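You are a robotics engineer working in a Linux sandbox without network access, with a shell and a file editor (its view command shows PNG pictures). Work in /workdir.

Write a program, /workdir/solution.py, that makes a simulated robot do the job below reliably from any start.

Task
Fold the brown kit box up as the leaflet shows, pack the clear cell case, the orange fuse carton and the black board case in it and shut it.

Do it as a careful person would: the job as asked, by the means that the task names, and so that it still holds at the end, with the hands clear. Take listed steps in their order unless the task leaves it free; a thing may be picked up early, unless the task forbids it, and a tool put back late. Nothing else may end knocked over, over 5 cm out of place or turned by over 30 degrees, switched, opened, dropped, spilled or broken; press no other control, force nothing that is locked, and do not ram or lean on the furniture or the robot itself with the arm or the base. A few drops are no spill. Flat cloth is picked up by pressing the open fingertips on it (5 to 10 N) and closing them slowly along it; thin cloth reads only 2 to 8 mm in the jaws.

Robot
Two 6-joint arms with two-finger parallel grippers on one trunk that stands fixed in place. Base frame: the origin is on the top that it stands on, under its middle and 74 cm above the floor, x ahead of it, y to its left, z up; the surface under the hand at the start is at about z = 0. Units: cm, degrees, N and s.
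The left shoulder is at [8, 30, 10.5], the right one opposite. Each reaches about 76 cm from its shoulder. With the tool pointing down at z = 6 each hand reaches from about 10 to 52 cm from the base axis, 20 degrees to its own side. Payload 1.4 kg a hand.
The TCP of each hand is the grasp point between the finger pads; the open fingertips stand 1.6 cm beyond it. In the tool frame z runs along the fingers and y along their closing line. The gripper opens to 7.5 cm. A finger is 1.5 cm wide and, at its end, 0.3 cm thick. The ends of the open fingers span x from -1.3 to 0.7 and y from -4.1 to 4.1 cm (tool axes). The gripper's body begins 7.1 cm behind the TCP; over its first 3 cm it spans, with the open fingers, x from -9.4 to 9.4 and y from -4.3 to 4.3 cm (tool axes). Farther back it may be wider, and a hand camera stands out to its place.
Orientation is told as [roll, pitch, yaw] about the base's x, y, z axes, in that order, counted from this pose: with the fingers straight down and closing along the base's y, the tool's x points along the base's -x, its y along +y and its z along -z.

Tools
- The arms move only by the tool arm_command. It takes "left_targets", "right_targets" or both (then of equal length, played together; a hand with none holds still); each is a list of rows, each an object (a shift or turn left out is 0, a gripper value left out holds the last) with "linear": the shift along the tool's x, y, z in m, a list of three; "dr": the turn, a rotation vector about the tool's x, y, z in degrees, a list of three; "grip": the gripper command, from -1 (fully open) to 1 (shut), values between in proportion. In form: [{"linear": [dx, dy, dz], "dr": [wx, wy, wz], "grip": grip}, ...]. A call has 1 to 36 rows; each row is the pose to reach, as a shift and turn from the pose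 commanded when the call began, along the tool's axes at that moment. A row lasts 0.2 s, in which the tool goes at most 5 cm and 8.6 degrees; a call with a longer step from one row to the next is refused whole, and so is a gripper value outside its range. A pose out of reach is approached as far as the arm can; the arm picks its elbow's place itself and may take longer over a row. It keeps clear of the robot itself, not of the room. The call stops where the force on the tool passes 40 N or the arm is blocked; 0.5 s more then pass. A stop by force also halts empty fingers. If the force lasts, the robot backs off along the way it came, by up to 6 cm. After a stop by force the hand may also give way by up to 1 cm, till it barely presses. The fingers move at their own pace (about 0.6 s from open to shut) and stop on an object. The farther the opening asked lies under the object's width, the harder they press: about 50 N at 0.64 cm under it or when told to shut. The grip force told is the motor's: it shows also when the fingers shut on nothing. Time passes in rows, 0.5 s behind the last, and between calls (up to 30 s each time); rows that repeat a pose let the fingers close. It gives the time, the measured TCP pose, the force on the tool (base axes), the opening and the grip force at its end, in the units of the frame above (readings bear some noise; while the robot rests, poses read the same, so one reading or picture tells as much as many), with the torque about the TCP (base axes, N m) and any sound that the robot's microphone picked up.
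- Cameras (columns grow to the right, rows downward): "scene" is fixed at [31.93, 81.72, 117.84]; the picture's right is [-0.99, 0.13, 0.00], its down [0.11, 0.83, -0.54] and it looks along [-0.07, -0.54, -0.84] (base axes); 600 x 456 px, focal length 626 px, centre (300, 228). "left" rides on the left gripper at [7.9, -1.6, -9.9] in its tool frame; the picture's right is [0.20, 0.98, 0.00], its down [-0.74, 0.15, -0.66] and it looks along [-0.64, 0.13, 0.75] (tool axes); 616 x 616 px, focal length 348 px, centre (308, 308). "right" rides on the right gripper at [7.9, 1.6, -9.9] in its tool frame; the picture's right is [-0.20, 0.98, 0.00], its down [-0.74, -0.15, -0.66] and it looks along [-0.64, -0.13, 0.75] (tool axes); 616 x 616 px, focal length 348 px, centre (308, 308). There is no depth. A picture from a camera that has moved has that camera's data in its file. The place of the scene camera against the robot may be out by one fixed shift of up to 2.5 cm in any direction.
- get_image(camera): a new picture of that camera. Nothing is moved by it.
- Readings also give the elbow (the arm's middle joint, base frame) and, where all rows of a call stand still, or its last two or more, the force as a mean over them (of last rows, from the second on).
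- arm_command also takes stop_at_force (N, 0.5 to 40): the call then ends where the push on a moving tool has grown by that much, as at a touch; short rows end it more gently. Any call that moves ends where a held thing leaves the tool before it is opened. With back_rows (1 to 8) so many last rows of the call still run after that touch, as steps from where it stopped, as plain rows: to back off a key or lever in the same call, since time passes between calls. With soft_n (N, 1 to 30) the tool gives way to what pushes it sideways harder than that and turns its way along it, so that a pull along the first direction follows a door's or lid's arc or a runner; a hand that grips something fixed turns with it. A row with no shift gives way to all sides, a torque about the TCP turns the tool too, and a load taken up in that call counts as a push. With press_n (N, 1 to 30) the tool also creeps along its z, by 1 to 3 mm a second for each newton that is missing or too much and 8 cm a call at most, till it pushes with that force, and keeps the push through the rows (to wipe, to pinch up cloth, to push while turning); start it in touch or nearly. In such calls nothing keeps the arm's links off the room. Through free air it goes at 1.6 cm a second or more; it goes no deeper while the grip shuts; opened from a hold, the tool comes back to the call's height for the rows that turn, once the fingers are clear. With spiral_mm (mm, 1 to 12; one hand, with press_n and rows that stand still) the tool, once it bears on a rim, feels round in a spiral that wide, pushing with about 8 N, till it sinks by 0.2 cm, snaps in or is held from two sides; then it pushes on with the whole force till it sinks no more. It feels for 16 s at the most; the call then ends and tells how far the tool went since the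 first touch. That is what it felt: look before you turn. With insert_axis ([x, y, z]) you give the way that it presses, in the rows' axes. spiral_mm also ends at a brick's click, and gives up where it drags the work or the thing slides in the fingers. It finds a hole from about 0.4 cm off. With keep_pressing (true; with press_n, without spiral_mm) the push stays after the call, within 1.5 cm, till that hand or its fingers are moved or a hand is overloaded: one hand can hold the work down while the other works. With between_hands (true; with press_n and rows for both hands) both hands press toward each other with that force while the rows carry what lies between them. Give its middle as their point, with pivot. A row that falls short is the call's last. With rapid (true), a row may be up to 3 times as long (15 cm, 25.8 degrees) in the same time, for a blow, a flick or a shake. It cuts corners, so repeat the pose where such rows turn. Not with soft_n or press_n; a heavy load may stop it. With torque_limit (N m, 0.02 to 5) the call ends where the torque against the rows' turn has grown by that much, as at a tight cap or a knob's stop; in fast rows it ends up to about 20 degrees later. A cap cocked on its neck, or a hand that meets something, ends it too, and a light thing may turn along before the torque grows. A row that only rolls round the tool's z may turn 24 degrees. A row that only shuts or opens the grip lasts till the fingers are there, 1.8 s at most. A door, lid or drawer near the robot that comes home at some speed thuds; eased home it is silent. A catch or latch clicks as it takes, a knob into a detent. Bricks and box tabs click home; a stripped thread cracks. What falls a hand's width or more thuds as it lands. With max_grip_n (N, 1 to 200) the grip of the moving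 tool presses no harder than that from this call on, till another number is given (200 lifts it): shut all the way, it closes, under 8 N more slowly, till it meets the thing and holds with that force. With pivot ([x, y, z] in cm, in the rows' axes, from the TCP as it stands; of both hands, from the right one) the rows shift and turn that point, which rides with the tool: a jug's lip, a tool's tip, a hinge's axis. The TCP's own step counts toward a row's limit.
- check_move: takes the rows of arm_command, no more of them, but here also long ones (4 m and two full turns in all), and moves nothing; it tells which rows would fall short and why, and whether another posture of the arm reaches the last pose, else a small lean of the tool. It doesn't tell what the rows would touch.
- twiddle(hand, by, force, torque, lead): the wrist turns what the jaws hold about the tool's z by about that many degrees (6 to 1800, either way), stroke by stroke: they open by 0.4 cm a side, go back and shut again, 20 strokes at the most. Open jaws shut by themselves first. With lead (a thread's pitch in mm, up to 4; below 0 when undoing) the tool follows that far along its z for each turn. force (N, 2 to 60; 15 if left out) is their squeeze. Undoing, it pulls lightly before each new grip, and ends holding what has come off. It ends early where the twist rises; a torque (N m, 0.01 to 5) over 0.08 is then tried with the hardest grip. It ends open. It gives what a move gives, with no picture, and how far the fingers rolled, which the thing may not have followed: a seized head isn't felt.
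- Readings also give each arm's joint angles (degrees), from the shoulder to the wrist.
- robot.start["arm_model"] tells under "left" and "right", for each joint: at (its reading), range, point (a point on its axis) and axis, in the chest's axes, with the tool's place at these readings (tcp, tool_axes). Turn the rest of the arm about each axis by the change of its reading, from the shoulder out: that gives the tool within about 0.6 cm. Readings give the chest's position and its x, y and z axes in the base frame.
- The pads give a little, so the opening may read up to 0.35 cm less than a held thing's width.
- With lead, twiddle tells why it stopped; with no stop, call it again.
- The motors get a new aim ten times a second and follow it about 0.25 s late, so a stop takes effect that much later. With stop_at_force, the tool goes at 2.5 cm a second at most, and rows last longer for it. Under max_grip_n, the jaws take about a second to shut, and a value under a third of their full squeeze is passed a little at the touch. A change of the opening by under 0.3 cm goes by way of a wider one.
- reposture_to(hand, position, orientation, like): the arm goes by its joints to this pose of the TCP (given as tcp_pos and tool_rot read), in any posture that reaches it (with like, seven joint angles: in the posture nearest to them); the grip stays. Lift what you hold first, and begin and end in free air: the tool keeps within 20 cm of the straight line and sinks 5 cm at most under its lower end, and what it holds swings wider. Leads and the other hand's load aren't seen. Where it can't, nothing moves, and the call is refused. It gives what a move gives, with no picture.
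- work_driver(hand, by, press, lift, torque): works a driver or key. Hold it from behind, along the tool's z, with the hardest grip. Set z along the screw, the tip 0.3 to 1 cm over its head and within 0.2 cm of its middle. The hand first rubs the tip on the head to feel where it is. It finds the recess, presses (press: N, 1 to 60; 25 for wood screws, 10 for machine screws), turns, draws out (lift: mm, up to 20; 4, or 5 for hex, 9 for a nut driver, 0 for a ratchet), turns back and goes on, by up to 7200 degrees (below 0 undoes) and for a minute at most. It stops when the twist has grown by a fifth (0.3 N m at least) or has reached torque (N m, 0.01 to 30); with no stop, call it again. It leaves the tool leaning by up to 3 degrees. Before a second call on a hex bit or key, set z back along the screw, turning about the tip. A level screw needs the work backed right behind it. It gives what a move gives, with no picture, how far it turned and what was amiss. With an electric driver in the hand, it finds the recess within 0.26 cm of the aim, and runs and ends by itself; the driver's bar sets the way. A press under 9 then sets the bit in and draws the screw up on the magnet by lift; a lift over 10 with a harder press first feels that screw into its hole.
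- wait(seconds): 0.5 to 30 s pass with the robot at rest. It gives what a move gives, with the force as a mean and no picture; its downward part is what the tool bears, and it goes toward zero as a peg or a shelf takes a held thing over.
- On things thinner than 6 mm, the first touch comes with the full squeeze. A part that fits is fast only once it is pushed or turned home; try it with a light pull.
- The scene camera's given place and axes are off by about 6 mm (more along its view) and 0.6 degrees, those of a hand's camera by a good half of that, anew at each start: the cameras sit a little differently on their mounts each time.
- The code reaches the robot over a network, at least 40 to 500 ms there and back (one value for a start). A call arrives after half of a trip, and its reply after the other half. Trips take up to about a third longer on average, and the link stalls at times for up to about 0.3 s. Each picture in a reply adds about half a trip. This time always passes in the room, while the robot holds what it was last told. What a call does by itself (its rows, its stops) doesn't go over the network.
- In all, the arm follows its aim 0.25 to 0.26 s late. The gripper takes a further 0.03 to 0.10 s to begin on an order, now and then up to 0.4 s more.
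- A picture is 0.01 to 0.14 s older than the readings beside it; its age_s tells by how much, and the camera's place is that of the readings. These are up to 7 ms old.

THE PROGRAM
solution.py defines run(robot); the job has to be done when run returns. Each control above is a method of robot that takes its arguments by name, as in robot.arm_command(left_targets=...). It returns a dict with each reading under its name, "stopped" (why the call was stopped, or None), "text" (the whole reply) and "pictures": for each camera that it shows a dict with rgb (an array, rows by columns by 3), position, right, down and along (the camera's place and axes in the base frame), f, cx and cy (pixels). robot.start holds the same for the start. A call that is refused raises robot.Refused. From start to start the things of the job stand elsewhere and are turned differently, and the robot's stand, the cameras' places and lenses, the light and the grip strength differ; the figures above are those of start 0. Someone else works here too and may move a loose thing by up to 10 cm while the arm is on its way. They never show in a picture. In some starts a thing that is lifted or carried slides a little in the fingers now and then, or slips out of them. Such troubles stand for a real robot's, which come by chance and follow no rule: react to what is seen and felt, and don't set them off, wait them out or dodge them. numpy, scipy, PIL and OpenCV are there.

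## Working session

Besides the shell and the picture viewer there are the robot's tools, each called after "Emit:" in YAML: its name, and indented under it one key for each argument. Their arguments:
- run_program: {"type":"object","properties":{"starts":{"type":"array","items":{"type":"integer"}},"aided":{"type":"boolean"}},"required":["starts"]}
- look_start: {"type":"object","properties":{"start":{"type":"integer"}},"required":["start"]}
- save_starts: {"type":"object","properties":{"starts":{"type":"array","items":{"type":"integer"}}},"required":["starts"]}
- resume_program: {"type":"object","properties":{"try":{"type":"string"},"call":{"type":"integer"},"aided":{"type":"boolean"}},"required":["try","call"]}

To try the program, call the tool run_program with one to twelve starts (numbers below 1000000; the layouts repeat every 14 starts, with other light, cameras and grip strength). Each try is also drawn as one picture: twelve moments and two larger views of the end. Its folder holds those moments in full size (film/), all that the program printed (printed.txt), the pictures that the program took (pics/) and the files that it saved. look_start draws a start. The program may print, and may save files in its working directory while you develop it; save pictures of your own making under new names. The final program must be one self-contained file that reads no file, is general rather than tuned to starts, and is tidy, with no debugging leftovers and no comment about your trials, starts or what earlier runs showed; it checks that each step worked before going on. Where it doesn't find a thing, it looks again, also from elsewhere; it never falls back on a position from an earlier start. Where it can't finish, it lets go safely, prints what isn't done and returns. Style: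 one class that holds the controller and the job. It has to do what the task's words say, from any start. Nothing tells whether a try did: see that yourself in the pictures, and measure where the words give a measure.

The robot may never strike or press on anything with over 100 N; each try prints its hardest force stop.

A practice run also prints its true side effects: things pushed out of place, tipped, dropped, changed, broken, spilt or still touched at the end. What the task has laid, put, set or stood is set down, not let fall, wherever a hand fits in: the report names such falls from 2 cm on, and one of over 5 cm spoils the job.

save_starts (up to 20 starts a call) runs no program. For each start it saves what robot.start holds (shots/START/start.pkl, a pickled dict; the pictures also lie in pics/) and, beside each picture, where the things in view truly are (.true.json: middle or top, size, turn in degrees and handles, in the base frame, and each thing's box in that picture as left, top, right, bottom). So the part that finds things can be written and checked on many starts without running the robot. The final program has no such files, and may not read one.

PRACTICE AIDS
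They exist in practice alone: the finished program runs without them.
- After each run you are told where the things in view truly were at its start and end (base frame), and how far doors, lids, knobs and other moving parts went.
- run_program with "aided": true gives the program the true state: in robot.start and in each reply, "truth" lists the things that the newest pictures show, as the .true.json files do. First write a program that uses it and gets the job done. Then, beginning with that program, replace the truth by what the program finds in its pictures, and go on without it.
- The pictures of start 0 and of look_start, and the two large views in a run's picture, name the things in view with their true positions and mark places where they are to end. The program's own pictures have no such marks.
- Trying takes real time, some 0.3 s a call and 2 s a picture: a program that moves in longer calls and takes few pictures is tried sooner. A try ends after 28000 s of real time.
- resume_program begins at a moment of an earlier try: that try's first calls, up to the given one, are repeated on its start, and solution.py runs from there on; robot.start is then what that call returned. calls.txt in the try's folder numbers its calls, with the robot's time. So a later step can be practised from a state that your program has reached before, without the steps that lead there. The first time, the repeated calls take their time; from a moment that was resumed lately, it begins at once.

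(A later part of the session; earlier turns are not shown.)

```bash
        if fit.wrong > .2 * fit.right + 3:
            moved = self.fit_guesses(view, self.pose, LOOSE, guesses)
            fit = moved if moved.right - moved.wrong > fit.right - fit.wrong + 15 else fit
        if fit.right >= 15 and fit.wrong < .5 * fit.right:
            self.accept(view, fit)
            return True
        return None if fit.wrong < 15 else False

    def search_box(self, view, middle, spans, guesses=()):
        """Searches a picture for the box, with its card's middle within some spans round a pose; tells whether it was found."""
        points = box_points((0, 0, 0), self.folds)[::3]
        offset, image = points[:, 0].mean(), cv2.blur(evidence(view, BROWN), (5, 5))
        poses = matches([(self.eye(view), image)], points - offset * X, np.ones(len(points)), middle, spans, (1.5, 1.5, 7.5), 4)
        fit = max((self.fit_guesses(view, pose - offset * heading(pose[2]), LOOSE, guesses) for pose in poses),
                  key=lambda f: f.right - f.wrong)
        found = fit.right >= 40 and fit.wrong < .2 * fit.right
        if found:
            self.accept(view, fit)
        return found

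    def discover_box(self, view, guesses=()):
        """The same in the whole picture."""
        brown = cv2.blur((self.on_ground(view) == BROWN).astype(np.float32), (22, 22)) * (GROUND[..., 0] < 48)
        return self.search_box(view, GROUND.reshape(-1, 3)[brown.argmax()], (10.5, 10.5, 180), guesses)

''')
sub(f,'''            if sizes[part] < 4 * scale ** 2 or self.cell(self.table, place) < 1 or self.table_room(
                    np.zeros((1, 3)), place[None] * vec(1, 1, 0), []) < -1:
''','''            if sizes[part] < 4 * scale ** 2 or self.ground_room(place * vec(1, 1, 0), -2) < -1:
''')
sub(f,'''    def see_item(''','''    def ground_room(self, points, overhang=0.):
        """How far points are from the fixed things and from standing out too far over the table's edge."""
        gap = self.cell(self.table + 99, points) - 99 + overhang
        for normals, offsets in self.blocks:
            gap = np.minimum(gap, (points @ normals.T - offsets).max(-1))
        return gap

    def see_item(''')
E
cat > src/35_views.py <<'E'
    # ------------------------------------------------------------ looking from chosen places
    def lookouts(self, hand, target, scatter):
        """Some views that a hand's camera could have of a point and round it, from free air."""
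        last, count = self.last_views[hand], 3000
        azimuth, lean, roll, far = self.random.random((4, count))
        axes = leaning(360 * azimuth, 70 * lean, 360 * roll)
        cameras = target + self.random.normal(size=(count, 3)) * vec(scatter, scatter, 0)
        cameras -= axes @ unit(vec(-.35, .08 * SIDE[hand], .93)) * (17 + 38 * far[:, None] ** 2)
        tips = cameras - axes @ (last.mount.origin - TIP)
        q, reach = self.angles(hand, tips, axes)
        q = q[(within_limits(q) > 4) & (q[:, 2] > 25) & (reach > 1) & (tips[:, 2] > 6)][:250]
        q = q[self.free_room(hand, q, OPEN, self.obstacles()) > 3]
        nearest = np.argsort(np.abs((q - self.wanted[hand]) * SWING).max(1))[:8]
        return [last._replace(q=angles, width=OPEN) for angles in np.vstack([q[nearest], q[:18]])]

    def look_from(self, view):
        self.travel(view.camera, self.way_at(view.camera, view.q, OPEN))
        return self.snap(view.camera)

    def doubt_left(self, view, interest):
        """How unsure some values would still be after a picture from a place."""
        eye = self.eye(view)
        outline = outline_of(eye, view.colours.shape[:2], self.pose, self.folds)
        outline = chosen(outline, (pick(self.robot_in(view), outline.pixels) == 0) & (self.ground_room(cast(eye, outline.pixels, 0)) > 1))
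        if len(outline.points) < 25:
            return np.inf
        rates, noises = self.outline_rates(view, eye, outline, self.pose, self.folds), blur_of(eye, outline)
        return np.sum(interest @ corrected(self.doubt, rates, 0 * noises, noises * np.sqrt(1 + len(noises) / 25))[1] * interest)

    def study(self, hand, interest, target, scatter, count, guesses=()):
        """Takes pictures of the box till some values are sure enough. Tells whether it was seen; None if it wasn't looked for."""
        seen = None
        for _ in range(count):
            doubt = np.sum(interest @ self.doubt * interest)
            if doubt < 1 and (seen or not guesses):
                break
            self.park(OTHER[hand])
            views = self.lookouts(hand, target, scatter)
            left = np.array([self.doubt_left(view, interest) for view in views] + [np.inf])
            if left.min() > (np.inf if guesses and not seen else .85 * doubt) or np.isinf(left.min()):
                break
            way_there = np.array([np.abs((view.q - self.wanted[hand]) * SWING).max() for view in views])
            view = self.look_from(views[np.argmin(np.log(np.maximum(left[:-1], .4)) + way_there / 400)])
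            seen = bool(self.see_box(view, guesses) or seen)
        return seen

    def calibrate(self, hand, count=6):
        """Looks at the box from several places, till it is known where the hand's fingertips truly go on it."""
        random, origin = np.random.default_rng(1), frame_of(self.pose)[1]
        azimuth, lean, roll = random.random((3, 300))
        tips = BENCH * vec(1, self.mirror, 0) + random.normal(size=(300, 3)) * vec(7, 9, 0) + Z
        q, reach = self.angles(hand, tips, leaning(360 * azimuth, 30 * lean, 360 * roll))
        interest = np.zeros((12, 3, len(self.state)))
        for rates, k in zip(interest, np.flatnonzero((within_limits(q) > 0) & (reach > 0))):
            rates[:, SLOTS[hand]][:, :21] = error_rates(hand, q[k], tips[k])[3:, :21]
            rates[:, SLOTS['pose']] = -np.c_[X, Y, np.radians(np.cross(Z, tips[k] - origin))]
        interest = interest.reshape(36, -1) / 6 / .14
        return self.study(hand, interest, box_points(self.pose, self.folds).mean(0), 6, count)

    def inspect(self, hand, guesses):
        """Finds out how some creases stand, of which the first guess is the likeliest."""
        self.expect(guesses[0], [14. if 'ear' in name and angle < 0 else 6. for name, angle in guesses[0].items()])
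        self.loosen(vec(.4, .4, 1.5))
        crease = next(iter(guesses[0]))
        R, t = panel_frames(self.pose, self.folds)[crease]
        names = [name for name in guesses[0] if name == crease or name.endswith(('side', 'lid'))]
        interest = np.eye(len(self.state))[fold_slots(names)] / np.array([[5. if 'ear' in name else 2.2] for name in names])
        if not self.study(hand, interest, R @ PANELS[crease].outline.mean(0) + t, 4, 2, guesses[1:]):
            self.find_box(guesses[1:])

    def confirm_box(self, hand):
        """Makes sure, from where a hand is, that the box has not been moved."""
        before = self.pose
        if self.see_box(self.snap(hand)) is False or distance(self.pose, before) > 2.5:
            raise Trouble('the box is not where it was')

    def nearer_hand(self, point):
        return 'left' if point[1] > 0 else 'right'

    def views_round(self):
        """Pictures of the table: the scene camera's with the arms out of the way, then the hands' toward several sides."""
        self.park_both()
        yield self.snap('scene')
        for hand in HANDS[::self.mirror]:
            for turn in (0, 35, -35):
                q = vec(turn, -25, 85, 84, 90, 0)
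                if self.free_room(hand, q[None], OPEN, self.obstacles())[0] > 2:
                    yield self.look_from(self.last_views[hand]._replace(q=q))
            yield self.snap('scene')
            self.park(hand)

    def find_box(self, guesses=()):
        """Searches for the box, first near where it was."""
        for view in self.views_round():
            middle = box_points(self.pose, self.folds).mean(0) * vec(1, 1, 0) + self.pose[2] * Z
            if self.search_box(view, middle, (12, 12, 45), guesses) or self.discover_box(view, guesses):
                return
        raise Trouble('the box is nowhere to be seen')

    def note_items(self, views):
        """Takes the things' places from the pictures that show them best."""
        for name in ITEMS:
            share, pose = max((self.see_item(name, view) for view in views), key=lambda seen: seen[0])
            if share > .25 and name not in self.packed:
                self.items[name] = pose

    def find_item(self, name):
        """Searches for a thing with the scene camera, and then with the hands wherever that could not see the table."""
        self.park_both()
        view, places = self.snap('scene'), GROUND[::2, ::2].reshape(-1, 3)
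        places = places[(self.ground_room(places) > 2) & (np.hypot(places[:, 0] - 6, np.abs(places[:, 1]) - 30) < 56)]
        for _ in range(14):
            share, pose = self.see_item(name, view)
            if share > .3:
                self.items[name] = pose
                return
            bare = ndimage.binary_opening(~np.isin(self.on_ground(view, slabs(self.pose, self.folds)), (TABLE, )), iterations=2)
            places = places[self.cell(bare, places)]
            if not len(places):
                break
            target = places[self.random.integers(len(places))]
            hand = self.nearer_hand(target)
            self.park(OTHER[hand])
            views = self.lookouts(hand, target, 2)
            if views:
                view = self.look_from(max(views, key=lambda v: pick(1 - self.robot_in(v), project(self.eye(v), places)[0]).sum()))
        raise Trouble(f'the {name} is nowhere to be seen')

    def survey(self):
        """Finds the box, the table with what stands on it and the things to pack, and gets to know the nearer arm."""
        first = {camera: self.snap(camera, picture) for camera, picture in self.readings['pictures'].items()}
        found = self.discover_box(first['scene'])
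        self.remember(first['scene'])
        self.map_table()
        for view in self.views_round():
            found = (found and self.see_box(view)) or self.discover_box(view)
            self.remember(view)
            if found and self.map_table():
                break
        if not found:
            raise Trouble('the box is nowhere to be seen')
        hand = self.nearer_hand(self.pose)
        self.mirror = SIDE[hand]
        self.note_items(self.views)
        self.calibrate(hand)
        self.map_table()
        self.note_items(self.views)
        for name in ITEMS:
            if name not in self.items:
                self.find_item(name)

E
cat > src/40_shift.py <<'E'
    # ------------------------------------------------------------ moving the box about
    def table_room(self, shape, poses, points, overhang=0.):
        """Least gap, at each pose, between a thing's points and the trunk, the arms' bases, fixed things, the edge and points."""
        world = shape @ inverse(about(Z, poses[:, 2])) + (poses * vec(1, 1, 0))[:, None]
        gap = np.minimum(np.hypot(world[..., 0], world[..., 1]) - 5.5, self.ground_room(world, overhang))
        bases = np.hypot(world[..., 0] - 6, np.maximum(np.abs(np.abs(world[..., 1]) - 30) - 6, 0)) - 4.5
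        gap = np.where(shape[:, 2] > .8, np.minimum(gap, bases), gap).min(1)
        if len(points):
            gap = np.minimum(gap, gaps(world, np.zeros(len(shape)), points, np.zeros(len(points))) - .7)
        return gap

    def box_route(self, goal):
        """Poses that take the box to a goal with as much room as can be had on a short way."""
        shape, start = box_points((0, 0, 0), self.folds)[::2], self.pose
        things = self.obstacles('box') * vec(1, 1, 0)
        ends = self.table_room(shape, np.array([start, goal]), things, OVERHANG)
        turn, best = wrap(goal[2] - start[2]), (-np.inf, None)
        for attempt in range(300):
            end = vec(goal[0], goal[1], start[2] + turn - (360 * np.sign(turn) if abs(turn) > 130 and attempt % 2 else 0))
            stops = [start + (end - start) * k + self.random.normal(size=3) * vec(6, 6, 0 if self.is_flat() else 15)
                     for k in np.sort(self.random.random(0 if attempt < 2 else 1 + attempt % 3 // 2))]
            poses = glide([start, *stops, end], 5)
            gone = np.arange(len(poses))
            needed = np.minimum(2, np.minimum(ends[0] + .2 * gone, ends[1] + .2 * gone[::-1]) - .3)
            score = 25 * min((self.table_room(shape, poses[::2], things, OVERHANG) - needed[::2]).min(), 0) - len(poses)
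            if score > best[0]:
                best = score, poses
            if attempt in (1, 80) and best[0] == -len(best[1]):
                break
        return best[1]

    def box_grips(self):
        """Ways to take hold of the box: a standing side between the jaws, or else two fingertips on the flat card."""
        if self.is_flat():
            return [Way(vec(x, 0, CARD), about(heading(a), lean) @ tool_axes(-Z, heading(a)), OPEN, -9 * Z)
                    for x in (4.5, -2, 12) for a in range(0, 360, 45) for lean in (0, 20, -20)]
        return [Way(vec(0, 9.3 * SIDE[hand], 1.7), about(Y, lean) @ tool_axes(-Z, closing * Y), 2.6 if self.packed else 3.5)
                for hand in HANDS if self.folds[hand + ' side'] >= 55 for closing in (1, -1) for lean in (0, 20, -20, 35, -35)]

    def shift_box(self, goal, within):
        """Slides the box over the table to a pose, taking hold as often as it needs."""
        for attempt in range(10):
            if self.is_flat():
                goal = vec(goal[0], goal[1], self.pose[2])
            if distance(self.pose, goal) < within + .1 * attempt:
                return
            poses, things, best = self.box_route(goal), self.obstacles('box'), (0, None)
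            card = box_points((0, 0, 0), self.folds)
            for hand, grip in product(HANDS, self.box_grips()):
                room, arm = self.rate(hand, riding(grip, poses), things)
                room[0] = min(room[0], self.rate(hand, riding(eased(grip, 5 * Z), poses[:1]))[0][0])
                count = np.argmin(np.r_[room, 0] > .7)
                if count > 1:
                    tall = card[card[:, 2] > 4.6] @ about(Z, poses[0, 2]).T + poses[0] * vec(1, 1, 0)
                    clear = gaps(arm[0, 0, WRIST:], BALLS[WRIST:, 4], tall, np.zeros(len(tall))) if len(tall) else 3
                    score = count + min(room[:count].min(), clear, 3) / 2 - 8 * (1 + grip.axes[2, 2]) - .3 * abs(grip.tip[0] - 4.5) + 4
                    if score > best[0] and clear > 0:
                        best = score, (hand, grip, poses[:count])
            if best[1] is None:
                raise Trouble('no hand can move the box')
            self.slide(*best[1])
        raise Trouble('the box does not get to its place')

    def slide(self, hand, grip, poses):
        """Leads the box along some poses by one grip."""
        pinch, above = not grip.force.any(), eased(grip, 5 * Z)
        held = grip._replace(width=0.) if pinch else grip
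        self.park(OTHER[hand])
        self.travel(hand, placed([above], self.pose)[0])
        self.confirm_box(hand)
        self.work({hand: [above, eased(grip, Z)]}, 1.5)
        self.work({hand: [eased(grip), held, held]}, .4, max_grip_n=30)
        poses, lead = poses + np.linspace(1, 0, len(poses))[:, None] * wrap(self.pose - poses[0]), np.zeros(3)
        for part in [poses[k:k + 4] for k in range(1, len(poses), 4)] + [poses[-1:]]:
            self.move({hand: [placed([held], pose + lead)[0] for pose in part]}, 1.5)
            self.pose = pose_held(self.here(hand), grip)
            lead = np.clip(lead + .8 * wrap(part[-1] - self.pose), -vec(4, 4, 12), vec(4, 4, 12))
        self.work({hand: [eased(held), eased(grip), eased(grip), above]})
        self.loosen(vec(.8, .8, 3) if pinch else LOOSE)
        if not any([self.see_box(self.snap(camera)) for camera in ((hand,) if pinch else ('scene', hand))]):
            self.find_box()

    # ------------------------------------------------------------ carrying the things
    def item_grips(self, name):
        size = ITEMS[name].size
        return [Way(Z * max(.9, size[2] - 1.6), about(Y, lean) @ tool_axes(-Z, closing * Y), size[1] + 1)
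                for closing in (1, -1) for lean in (-26, -13, 0, 13, 26)]

    def carry_choices(self, name, goal, tall):
        """Room, hand, grip and end pose for taking a thing to a goal, the best first."""
        start, grips = self.items[name], self.item_grips(name)

        def rooms(pose, width):
            ways = [eased(grip, height * Z)._replace(width=max(width, grip.width)) for height in (0, 5.5) for grip in grips]
            return np.array([self.rate(hand, stacked(placed(ways, pose)), tall)[0].reshape(2, -1).min(0) for hand in HANDS])

        at_start, choices = rooms(start, self.opening(name)), []
        for turn in wrap(goal[2] - start[2]) + vec(0, 180, -180):
            end = vec(goal[0], goal[1], start[2] + turn)
            room = np.minimum(np.minimum(at_start, rooms(end, 0)), 2)
            choices += [(room[h, k] - 6 * (1 + grips[k].axes[2, 2]) - abs(turn) / 300, room[h, k], HANDS[h], grips[k], end)
                        for h, k in np.argwhere(room > .3)]
        return [choice[1:] for choice in sorted(choices, key=lambda choice: -choice[0])]

    def carry_plan(self, name, goal):
        """The hand, the grip, and the poses and heights on the way that take a thing to a goal, or None."""
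        start, points = self.items[name], self.obstacles(name)
        tall, shape = points[points[:, 2] > 4.6], item_points(name, (0, 0, 0)) + 4 * Z
        choices = self.carry_choices(name, goal, tall)
        for attempt in range(120 * bool(choices)):
            room, hand, grip, end = choices[attempt % min(len(choices), 6)]
            stops = round_the_base(hand, start, end) + self.random.normal(size=3) * (attempt // 6) * vec(.5, .5, 1.5)
            poses = glide([start, *stops, end], 0, 2, 8)
            heights = np.interp(self.table_room(shape * vec(1, 1, 0), poses, points * vec(1, 1, 0), 9), (3, 7), (5, 2))
            rows, ends = riding(grip, poses), self.table_room(shape, poses[[0, -1]], tall)
            if self.table_room(shape, poses, tall).min() > min(.8, ends.min() - .2) and \
                    self.rate(hand, rows._replace(tip=rows.tip + heights[:, None] * Z), tall)[0].min() > min(.5, room - .2):
                return hand, grip, poses, heights
        return None

    def in_box(self, pose):
        """A pose in the box frame."""
        R, t = frame_of(self.pose)
        return R.T @ (pose * vec(1, 1, 0) - t) + wrap(2 * (pose[2] - self.pose[2])) / 2 * Z

    def lies_in_box(self, name):
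        return (np.abs(self.in_box(self.items[name])[:2]) < (6.4, 9.15)).all()

    def opening(self, name):
        """How wide the jaws may open round a thing where it lies."""
        return ITEMS[name].size[1] + 1.2 if self.lies_in_box(name) else OPEN

    def confirm_item(self, name, hand):
        """Corrects a thing's place from where a hand is, and tells by how much."""
        before = self.items[name]
        share, pose = self.see_item(name, self.snap(hand), CARD * self.lies_in_box(name))
        if share < .35:
            del self.items[name]
            raise Trouble(f'the {name} is not where it was')
        self.items[name] = vec(pose[0], pose[1], before[2] + wrap(2 * (pose[2] - before[2])) / 2)
        return distance(self.items[name], before)

    def holds_item(self, name, hand):
        return abs(self.readings[hand + '_gripper_width'] + .15 - ITEMS[name].size[1]) < .7

    def carry(self, name, goal, into_box=False):
        """Picks a thing up, sets it down at a goal (one in the box frame, if it is to go into the box) and looks at it there."""
        def at(pose, height, width):
            return placed([grip._replace(tip=grip.tip + height * Z, width=width)], pose)[0]

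        def goal_now():
            R, t = frame_of(self.pose)
            return R @ goal + t + self.pose[2] * Z if into_box else goal

        def set_down(pose, floor, width):
            self.move({hand: [at(pose, floor + 1, 0)] * 2})
            self.move({hand: [at(pose, floor, 0)]}, .3)
            self.move({hand: [at(pose, floor, width)] * 2 + [at(pose, 5.5, width)]})
            self.items[name] = pose

        for _ in range(4):
            plan = self.carry_plan(name, goal_now())
            if plan is None:
                raise Trouble(f'no hand can carry the {name}')
            hand, grip, poses, heights = plan
            self.calibrate(hand)
            self.park(OTHER[hand])
            width = self.opening(name)
            self.travel(hand, at(self.items[name], 5.5, width))
            if self.confirm_item(name, hand) < 3:
                break
        poses[0], planned = self.items.pop(name), goal_now()
        self.move({hand: [at(poses[0], height, width) for height in (5, 1, .4, 0)]})
        self.move({hand: [at(poses[0], 0, 0)] * 2}, max_grip_n=25)
        if not self.holds_item(name, hand):
            raise Trouble(f'the jaws have not got the {name}')
        ways = [at(pose, height, 0) for pose, height in zip(poses, heights)]
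        self.move({hand: ways}, 2.5)
        if not self.holds_item(name, hand):
            raise Trouble(f'the {name} has slipped from the jaws')
        if into_box and (self.see_box(self.snap(hand)) is False or distance(goal_now(), planned) > 2.5):
            self.move({hand: ways[::-1]}, 2.5)
            set_down(poses[0], 0, width)
            raise Trouble('the box is not where it was')
        end = goal_now()
        end[2] = poses[-1, 2] + wrap(2 * (end[2] - poses[-1, 2])) / 2
        self.move({hand: [at(end, heights[-1], 0)]})
        set_down(end, CARD * into_box, ITEMS[name].size[1] + (.8 if into_box else 3))
        self.move({hand: [at(end, 5.5, OPEN)] * 2})
        self.confirm_item(name, hand)

    def in_the_way(self, name):
        return name not in self.items or np.linalg.norm((self.items[name] - BENCH * vec(1, self.mirror, 0))[:2]) < BENCH_RADIUS

    def parking(self, name):
        """A place out of the box's way to which a thing can be carried, or None."""
        spots = GROUND[::2, ::2].reshape(-1, 3)
        taken = np.vstack([self.obstacles(name), box_points(self.pose, self.folds)[::3]]) * vec(1, 1, 0)
        room = self.table_room(Z[None], spots, taken)
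        away = np.linalg.norm(spots - BENCH * vec(1, self.mirror, 0), axis=1) - BENCH_RADIUS
        from_base = spots - vec(6, 0, 0) - 30 * np.sign(spots[:, 1:2]) * Y
        radius = np.linalg.norm(from_base, axis=1)
        scores = np.minimum(away, 12) + np.minimum(room, 11) + 6 * (spots[:, 1] * self.mirror > 0) - np.abs(radius - 32) / 4
        scores[(away < 3) | (room < 7) | (radius < 17) | (radius > 48)] = -np.inf
        for _ in range(25):
            k = scores.argmax()
            if np.isinf(scores[k]):
                break
            goal = spots[k] + np.degrees(np.arctan2(from_base[k, 1], from_base[k, 0])) * Z
            if self.carry_plan(name, goal):
                return goal
            scores[np.linalg.norm(spots - spots[k], axis=1) < 5] = -np.inf
        return None

E
cat > src/50_job.py <<'E'
    # ------------------------------------------------------------ the steps
    def take(self, step, press=True):
        """Brings the box to a good place for a step, has one hand hold it there and takes the other to its start."""
        plan = self.bring(step, self.options(step), self.best_plan)
        holder, hold = OTHER[plan.hand], plan.holds[0]
        self.park(plan.hand)
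        self.travel(holder, placed([eased(hold, HOVER + 2.5 * Z * (not press))], self.pose)[0])
        self.confirm_box(holder)
        self.work({holder: [eased(hold, Z if press else HOVER)]}, 1.5, max_grip_n=30)
        if press:
            self.work({holder: [eased(hold), hold]}, .4)
        start = next(iter(plan.stages.values()))[0]
        self.travel(plan.hand, placed([start], self.pose)[0])
        self.confirm_box(plan.hand)
        self.work({plan.hand: [start]}, max_grip_n=30)
        self.begun = True
        return plan.hand, plan.stages, plan.holds

    def finish(self, step, hand):
        """Lets the box go and looks at what the step has done."""
        self.expect(outcomes(step)[0])
        self.rise(OTHER[hand], 6.5)
        try:
            self.park(OTHER[hand])
        except Trouble:
            self.park_both()
        self.inspect(hand, outcomes(step))

    def slipped(self, hand):
        """Whether a finger has shot past the edge that it pushes against."""
        return self.lag(hand, unit(self.aim[hand].force * vec(1, 1, 0)))[0] < -2.2

    def prise(self, hand, stages):
        """Bites into a flat side's edge and lifts it; each bite bends the crease a little and eases the next."""
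        for bite in range(5):
            self.work({hand: stages['down']}, 1.5)
            self.work({hand: stages['bite']}, .5)
            if not self.slipped(hand):
                self.work({hand: stages['lift']}, .2 if bite else .12)
                if not self.slipped(hand):
                    if bite:
                        return
                    self.pause(2.5)
            self.work({hand: stages['let go']}, 1.5)
        raise Trouble('the finger slips off the edge')

    def fold_side(self, step):
        for hand in HANDS:
            self.calibrate(hand, 3)
        hand, stages, _ = self.take(step)
        if self.folds[step] < 15:
            self.prise(hand, stages)
        else:
            self.work({hand: stages['down'][:2]}, 1.5)
        self.work({hand: stages['sweep'][:1] if self.folds[step] < 55 else [eased(stages['sweep'][0])]}, .5)
        self.follow(hand, stages['sweep'][1:], 14)
        self.pause(7)
        self.work({hand: stages['back']}, 1)
        self.finish(step, hand)

    def fold_ear(self, step):
        hand, stages, _ = self.take(step)
        self.work({hand: stages['down']})
        self.work({hand: stages['sweep']}, .6)
        self.pause(5)
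        self.work({hand: stages['back'] + stages['square']}, 1)
        self.finish(step, hand)

    def start_crease(self, step):
        """Tips the box by a side, so that the table bends the front's or the back's crease and leaves it a little raised."""
        end, angle, seconds = (-1, 28, 3) if 'front' in step else (1, 35, 4)
        _, hand, stages, needed = self.bring(step, self.tip_options(end, angle), self.tip_plan)
        self.park(OTHER[hand], needed)
        self.travel(hand, placed(stages['down'], self.pose)[0])
        self.confirm_box(hand)
        self.begun = True
        self.work({hand: stages['down']})
        self.work({hand: stages['tip'][:1] * 2}, max_grip_n=200)
        self.work({hand: stages['tip']})
        self.pause(seconds)
        self.work({hand: stages['tip'][::-1]})
        self.work({hand: stages['down'][::-1]})
        self.loosen(vec(.8, .8, 2.5))
        self.inspect(hand, outcomes(step))

    def fold_front(self, step):
        """Raises the front wall, rolls its inner wall over the ears and pushes the tabs into their slots."""
        hand, stages, _ = self.take(step)
        self.clicks = 0
        if 'under' in stages:
            self.work({hand: stages['under']}, .5)
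            self.work({hand: stages['raise']}, 1)
            self.work({hand: stages['pinch']})
            self.work({hand: stages['bend']}, .7)
            self.pause(2)
            self.work({hand: stages['leave']})
        self.work({hand: stages['behind']})
        self.work({hand: stages['roll']}, .7)
        self.follow(hand, stages['tuck'], 12, .6)
        self.pause(2)
        self.work({hand: stages['near']}, .5)
        self.work({hand: stages['clinch']}, .5, max_grip_n=200)
        for way in stages['latch']:
            if self.clicks < 2:
                self.work({hand: [way] * 2}, .5)
        self.work({hand: stages['off']}, .5)
        self.finish(step, hand)

    def fold_wing(self, step):
        """Folds a wing or the flap up: it rides up on a finger as the lid is pressed flat."""
        hand, stages, (hold,) = self.take(step, press=False)
        self.work({hand: stages['under'][1:]}, .7)
        self.work({OTHER[hand]: [eased(hold), hold]}, .6)
        self.follow(hand, stages['sweep'][:4], 9)
        self.follow(hand, stages['sweep'][4:], 16, 1., .7, 3)
        self.pause(4 if step == 'flap' else 6)
        self.work({hand: stages['back']}, 1)
        self.finish(step, hand)

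    def raise_back(self, step):
        hand, stages, _ = self.take(step)
        self.work({hand: stages['under'][1:]})
        self.work({hand: stages['raise']}, 1.2)
        self.pause(5)
        self.work({hand: stages['back']}, 1.5)
        self.finish(step, hand)

    def shut_lid(self, step):
        """Draws the lid over, then tucks the flap in while the other hand stands behind the box."""
        hand, stages, (hold, stopper) = self.take(step)
        holder, along = OTHER[hand], hold.axes[:, 2]
        self.work({hand: stages['behind'][1:]})
        self.work({hand: stages['draw']}, 1.)
        self.work({holder: [eased(hold), eased(hold, 2 * Z - along), eased(hold, 3 * Z - 2 * along - 3.5 * X)]})
        self.expect({'back': 90, 'lid': 41})
        self.park(holder)
        self.follow(hand, stages['swing'], 8, 1.5, .5, 3)
        self.expect({'lid': 64})
        self.travel(holder, placed([eased(stopper, HOVER + X)], self.pose)[0])
        self.work({holder: [eased(stopper, X), eased(stopper)]}, .6)
        self.work({hand: stages['cradle']}, .4)
        for way in stages['fold'] + stages['tuck']:
            self.work({hand: [way], holder: [stopper]}, .4)
        self.work({hand: stages['press'][:1], holder: [eased(stopper)]}, .4)
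        if self.lag(hand, -Z)[0] < .8:
            self.work({hand: stages['press'][1:]}, .4)
        self.work({holder: [eased(stopper, HOVER + X)]})
        self.pause(5)
        self.rise(hand, 9)
        self.finish(step, hand)

    def set_aside(self, name):
        if name not in self.items:
            self.find_item(name)
        goal = self.parking(name) if self.in_the_way(name) else None
        if goal is not None:
            self.carry(name, goal)

    def pack(self, name):
        """Brings the box to where a thing, and if it can be those after it, can be put in; then puts that thing in."""
        def room(other, pose):
            R, t = frame_of(pose)
            card = box_points(pose, self.folds)
            choices = self.carry_choices(other, R @ Y * ITEMS[other].slot + t + pose[2] * Z, card[card[:, 2] > 4.6])
            return min(choices[0][0], 1) if choices else -1

        def plan_at(pose, _):
            first = room(name, pose)
            return NO_PLAN._replace(room=first + .3 * sum(first > 0 and room(other, pose) > 0 for other in later))

        if name not in self.items:
            self.find_item(name)
        slot, later = ITEMS[name].slot * Y, [other for other in self.items if other != name]
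        grips = self.item_grips(name)
        hands = [hand for hand in HANDS if self.rate(hand, stacked(placed(grips, self.items[name])))[0].max() > .3]
        if not hands:
            raise Trouble(f'the {name} is out of reach')
        if not self.lies_in_box(name):
            self.bring('pack', [Option(hand, {'down': [eased(grip, slot + 5.5 * Z), eased(grip, slot)]}, None)
                                for hand in hands for grip in grips], plan_at)
        self.carry(name, slot, into_box=True)
        if (np.abs(self.in_box(self.items[name]) - slot) < (2, 1, 14)).all():
            self.packed.append(name)
            del self.items[name]

    # ------------------------------------------------------------ the job
    def achieve(self, step, action, done, tries=5):
        """Repeats a step till it is done; after a mishap it lets go and looks at the box anew."""
        for _ in range(tries):
            if done():
                return
            self.begun, before = False, self.folds
            try:
                action(step)
            except Trouble as trouble:
                print(f'{step}: {trouble}')
                self.let_go()
                guesses = [{name: before[name] for name in outcomes(step)[0]}] + outcomes(step) if self.begun else []
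                if guesses:
                    self.expect(guesses[0])
                self.find_box(guesses[1:])
                if guesses:
                    self.inspect(self.nearer_hand(self.pose), [{name: self.folds[name] for name in guesses[0]}] + guesses)
        if not done():
            raise Trouble(f'it did not succeed in {tries} tries')

    def steps(self):
        """The steps in their order: name, action, and how to tell that it is done."""
        def beyond(crease, angle):
            return lambda: self.folds[crease] > angle

        for name in ITEMS:
            yield name, self.set_aside, lambda: name in self.items and not (self.in_the_way(name) and self.parking(name) is not None)
        sides = sorted(('left side', 'right side'), key=lambda step: -self.station(step, self.options(step), self.best_plan)[0])
        for step in sides:
            yield step, self.fold_side, beyond(step, 84)
        for step in map(self.mirrored, ('right back ear', 'right front ear', 'left front ear', 'left back ear')):
            yield step, self.fold_ear, beyond(step, 70)
        yield 'front crease', self.start_crease, beyond('front', 7)
        yield 'front', self.fold_front, lambda: self.clicks and self.folds['front'] > 80
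        self.expect({'front': 89, 'rim': 84, 'inner': 96}, 1.)
        yield 'back crease', self.start_crease, beyond('back', 8)
        for step in map(self.mirrored, ('left wing', 'right wing')):
            yield step, self.fold_wing, beyond(step, 85)
        yield 'flap', self.fold_wing, beyond('flap', 55)
        yield 'back', self.raise_back, beyond('back', 38)
        for name in ITEMS:
            yield name, self.pack, lambda: name in self.packed
        yield 'shut', self.shut_lid, lambda: self.folds['back'] + self.folds['lid'] > 172

    def do_job(self):
        step = 'survey'
        try:
            self.survey()
            for step, action, done in self.steps():
                self.achieve(step, action, done)
            print('The box is folded, packed and shut.')
        except Trouble as trouble:
            print(f'Not done: the step "{step}" and those after it, because {trouble}.')
            self.let_go()
        with suppress(Trouble):
            self.park_both()


def run(robot):
    BoxPacker(robot).do_job()
E
sed -i 's/self.mirror = 1   /self.begun = False                                                 # whether the present step has touched the card\n        self.mirror = 1   /' src/10_motion.py
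bash dev/build.sh; python3 -m pyflakes solution.py 2>&1 | head; wc -l solution.py; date
```

```text
python3.13: No module named pyflakes
2256 solution.py
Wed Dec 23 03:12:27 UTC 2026
```

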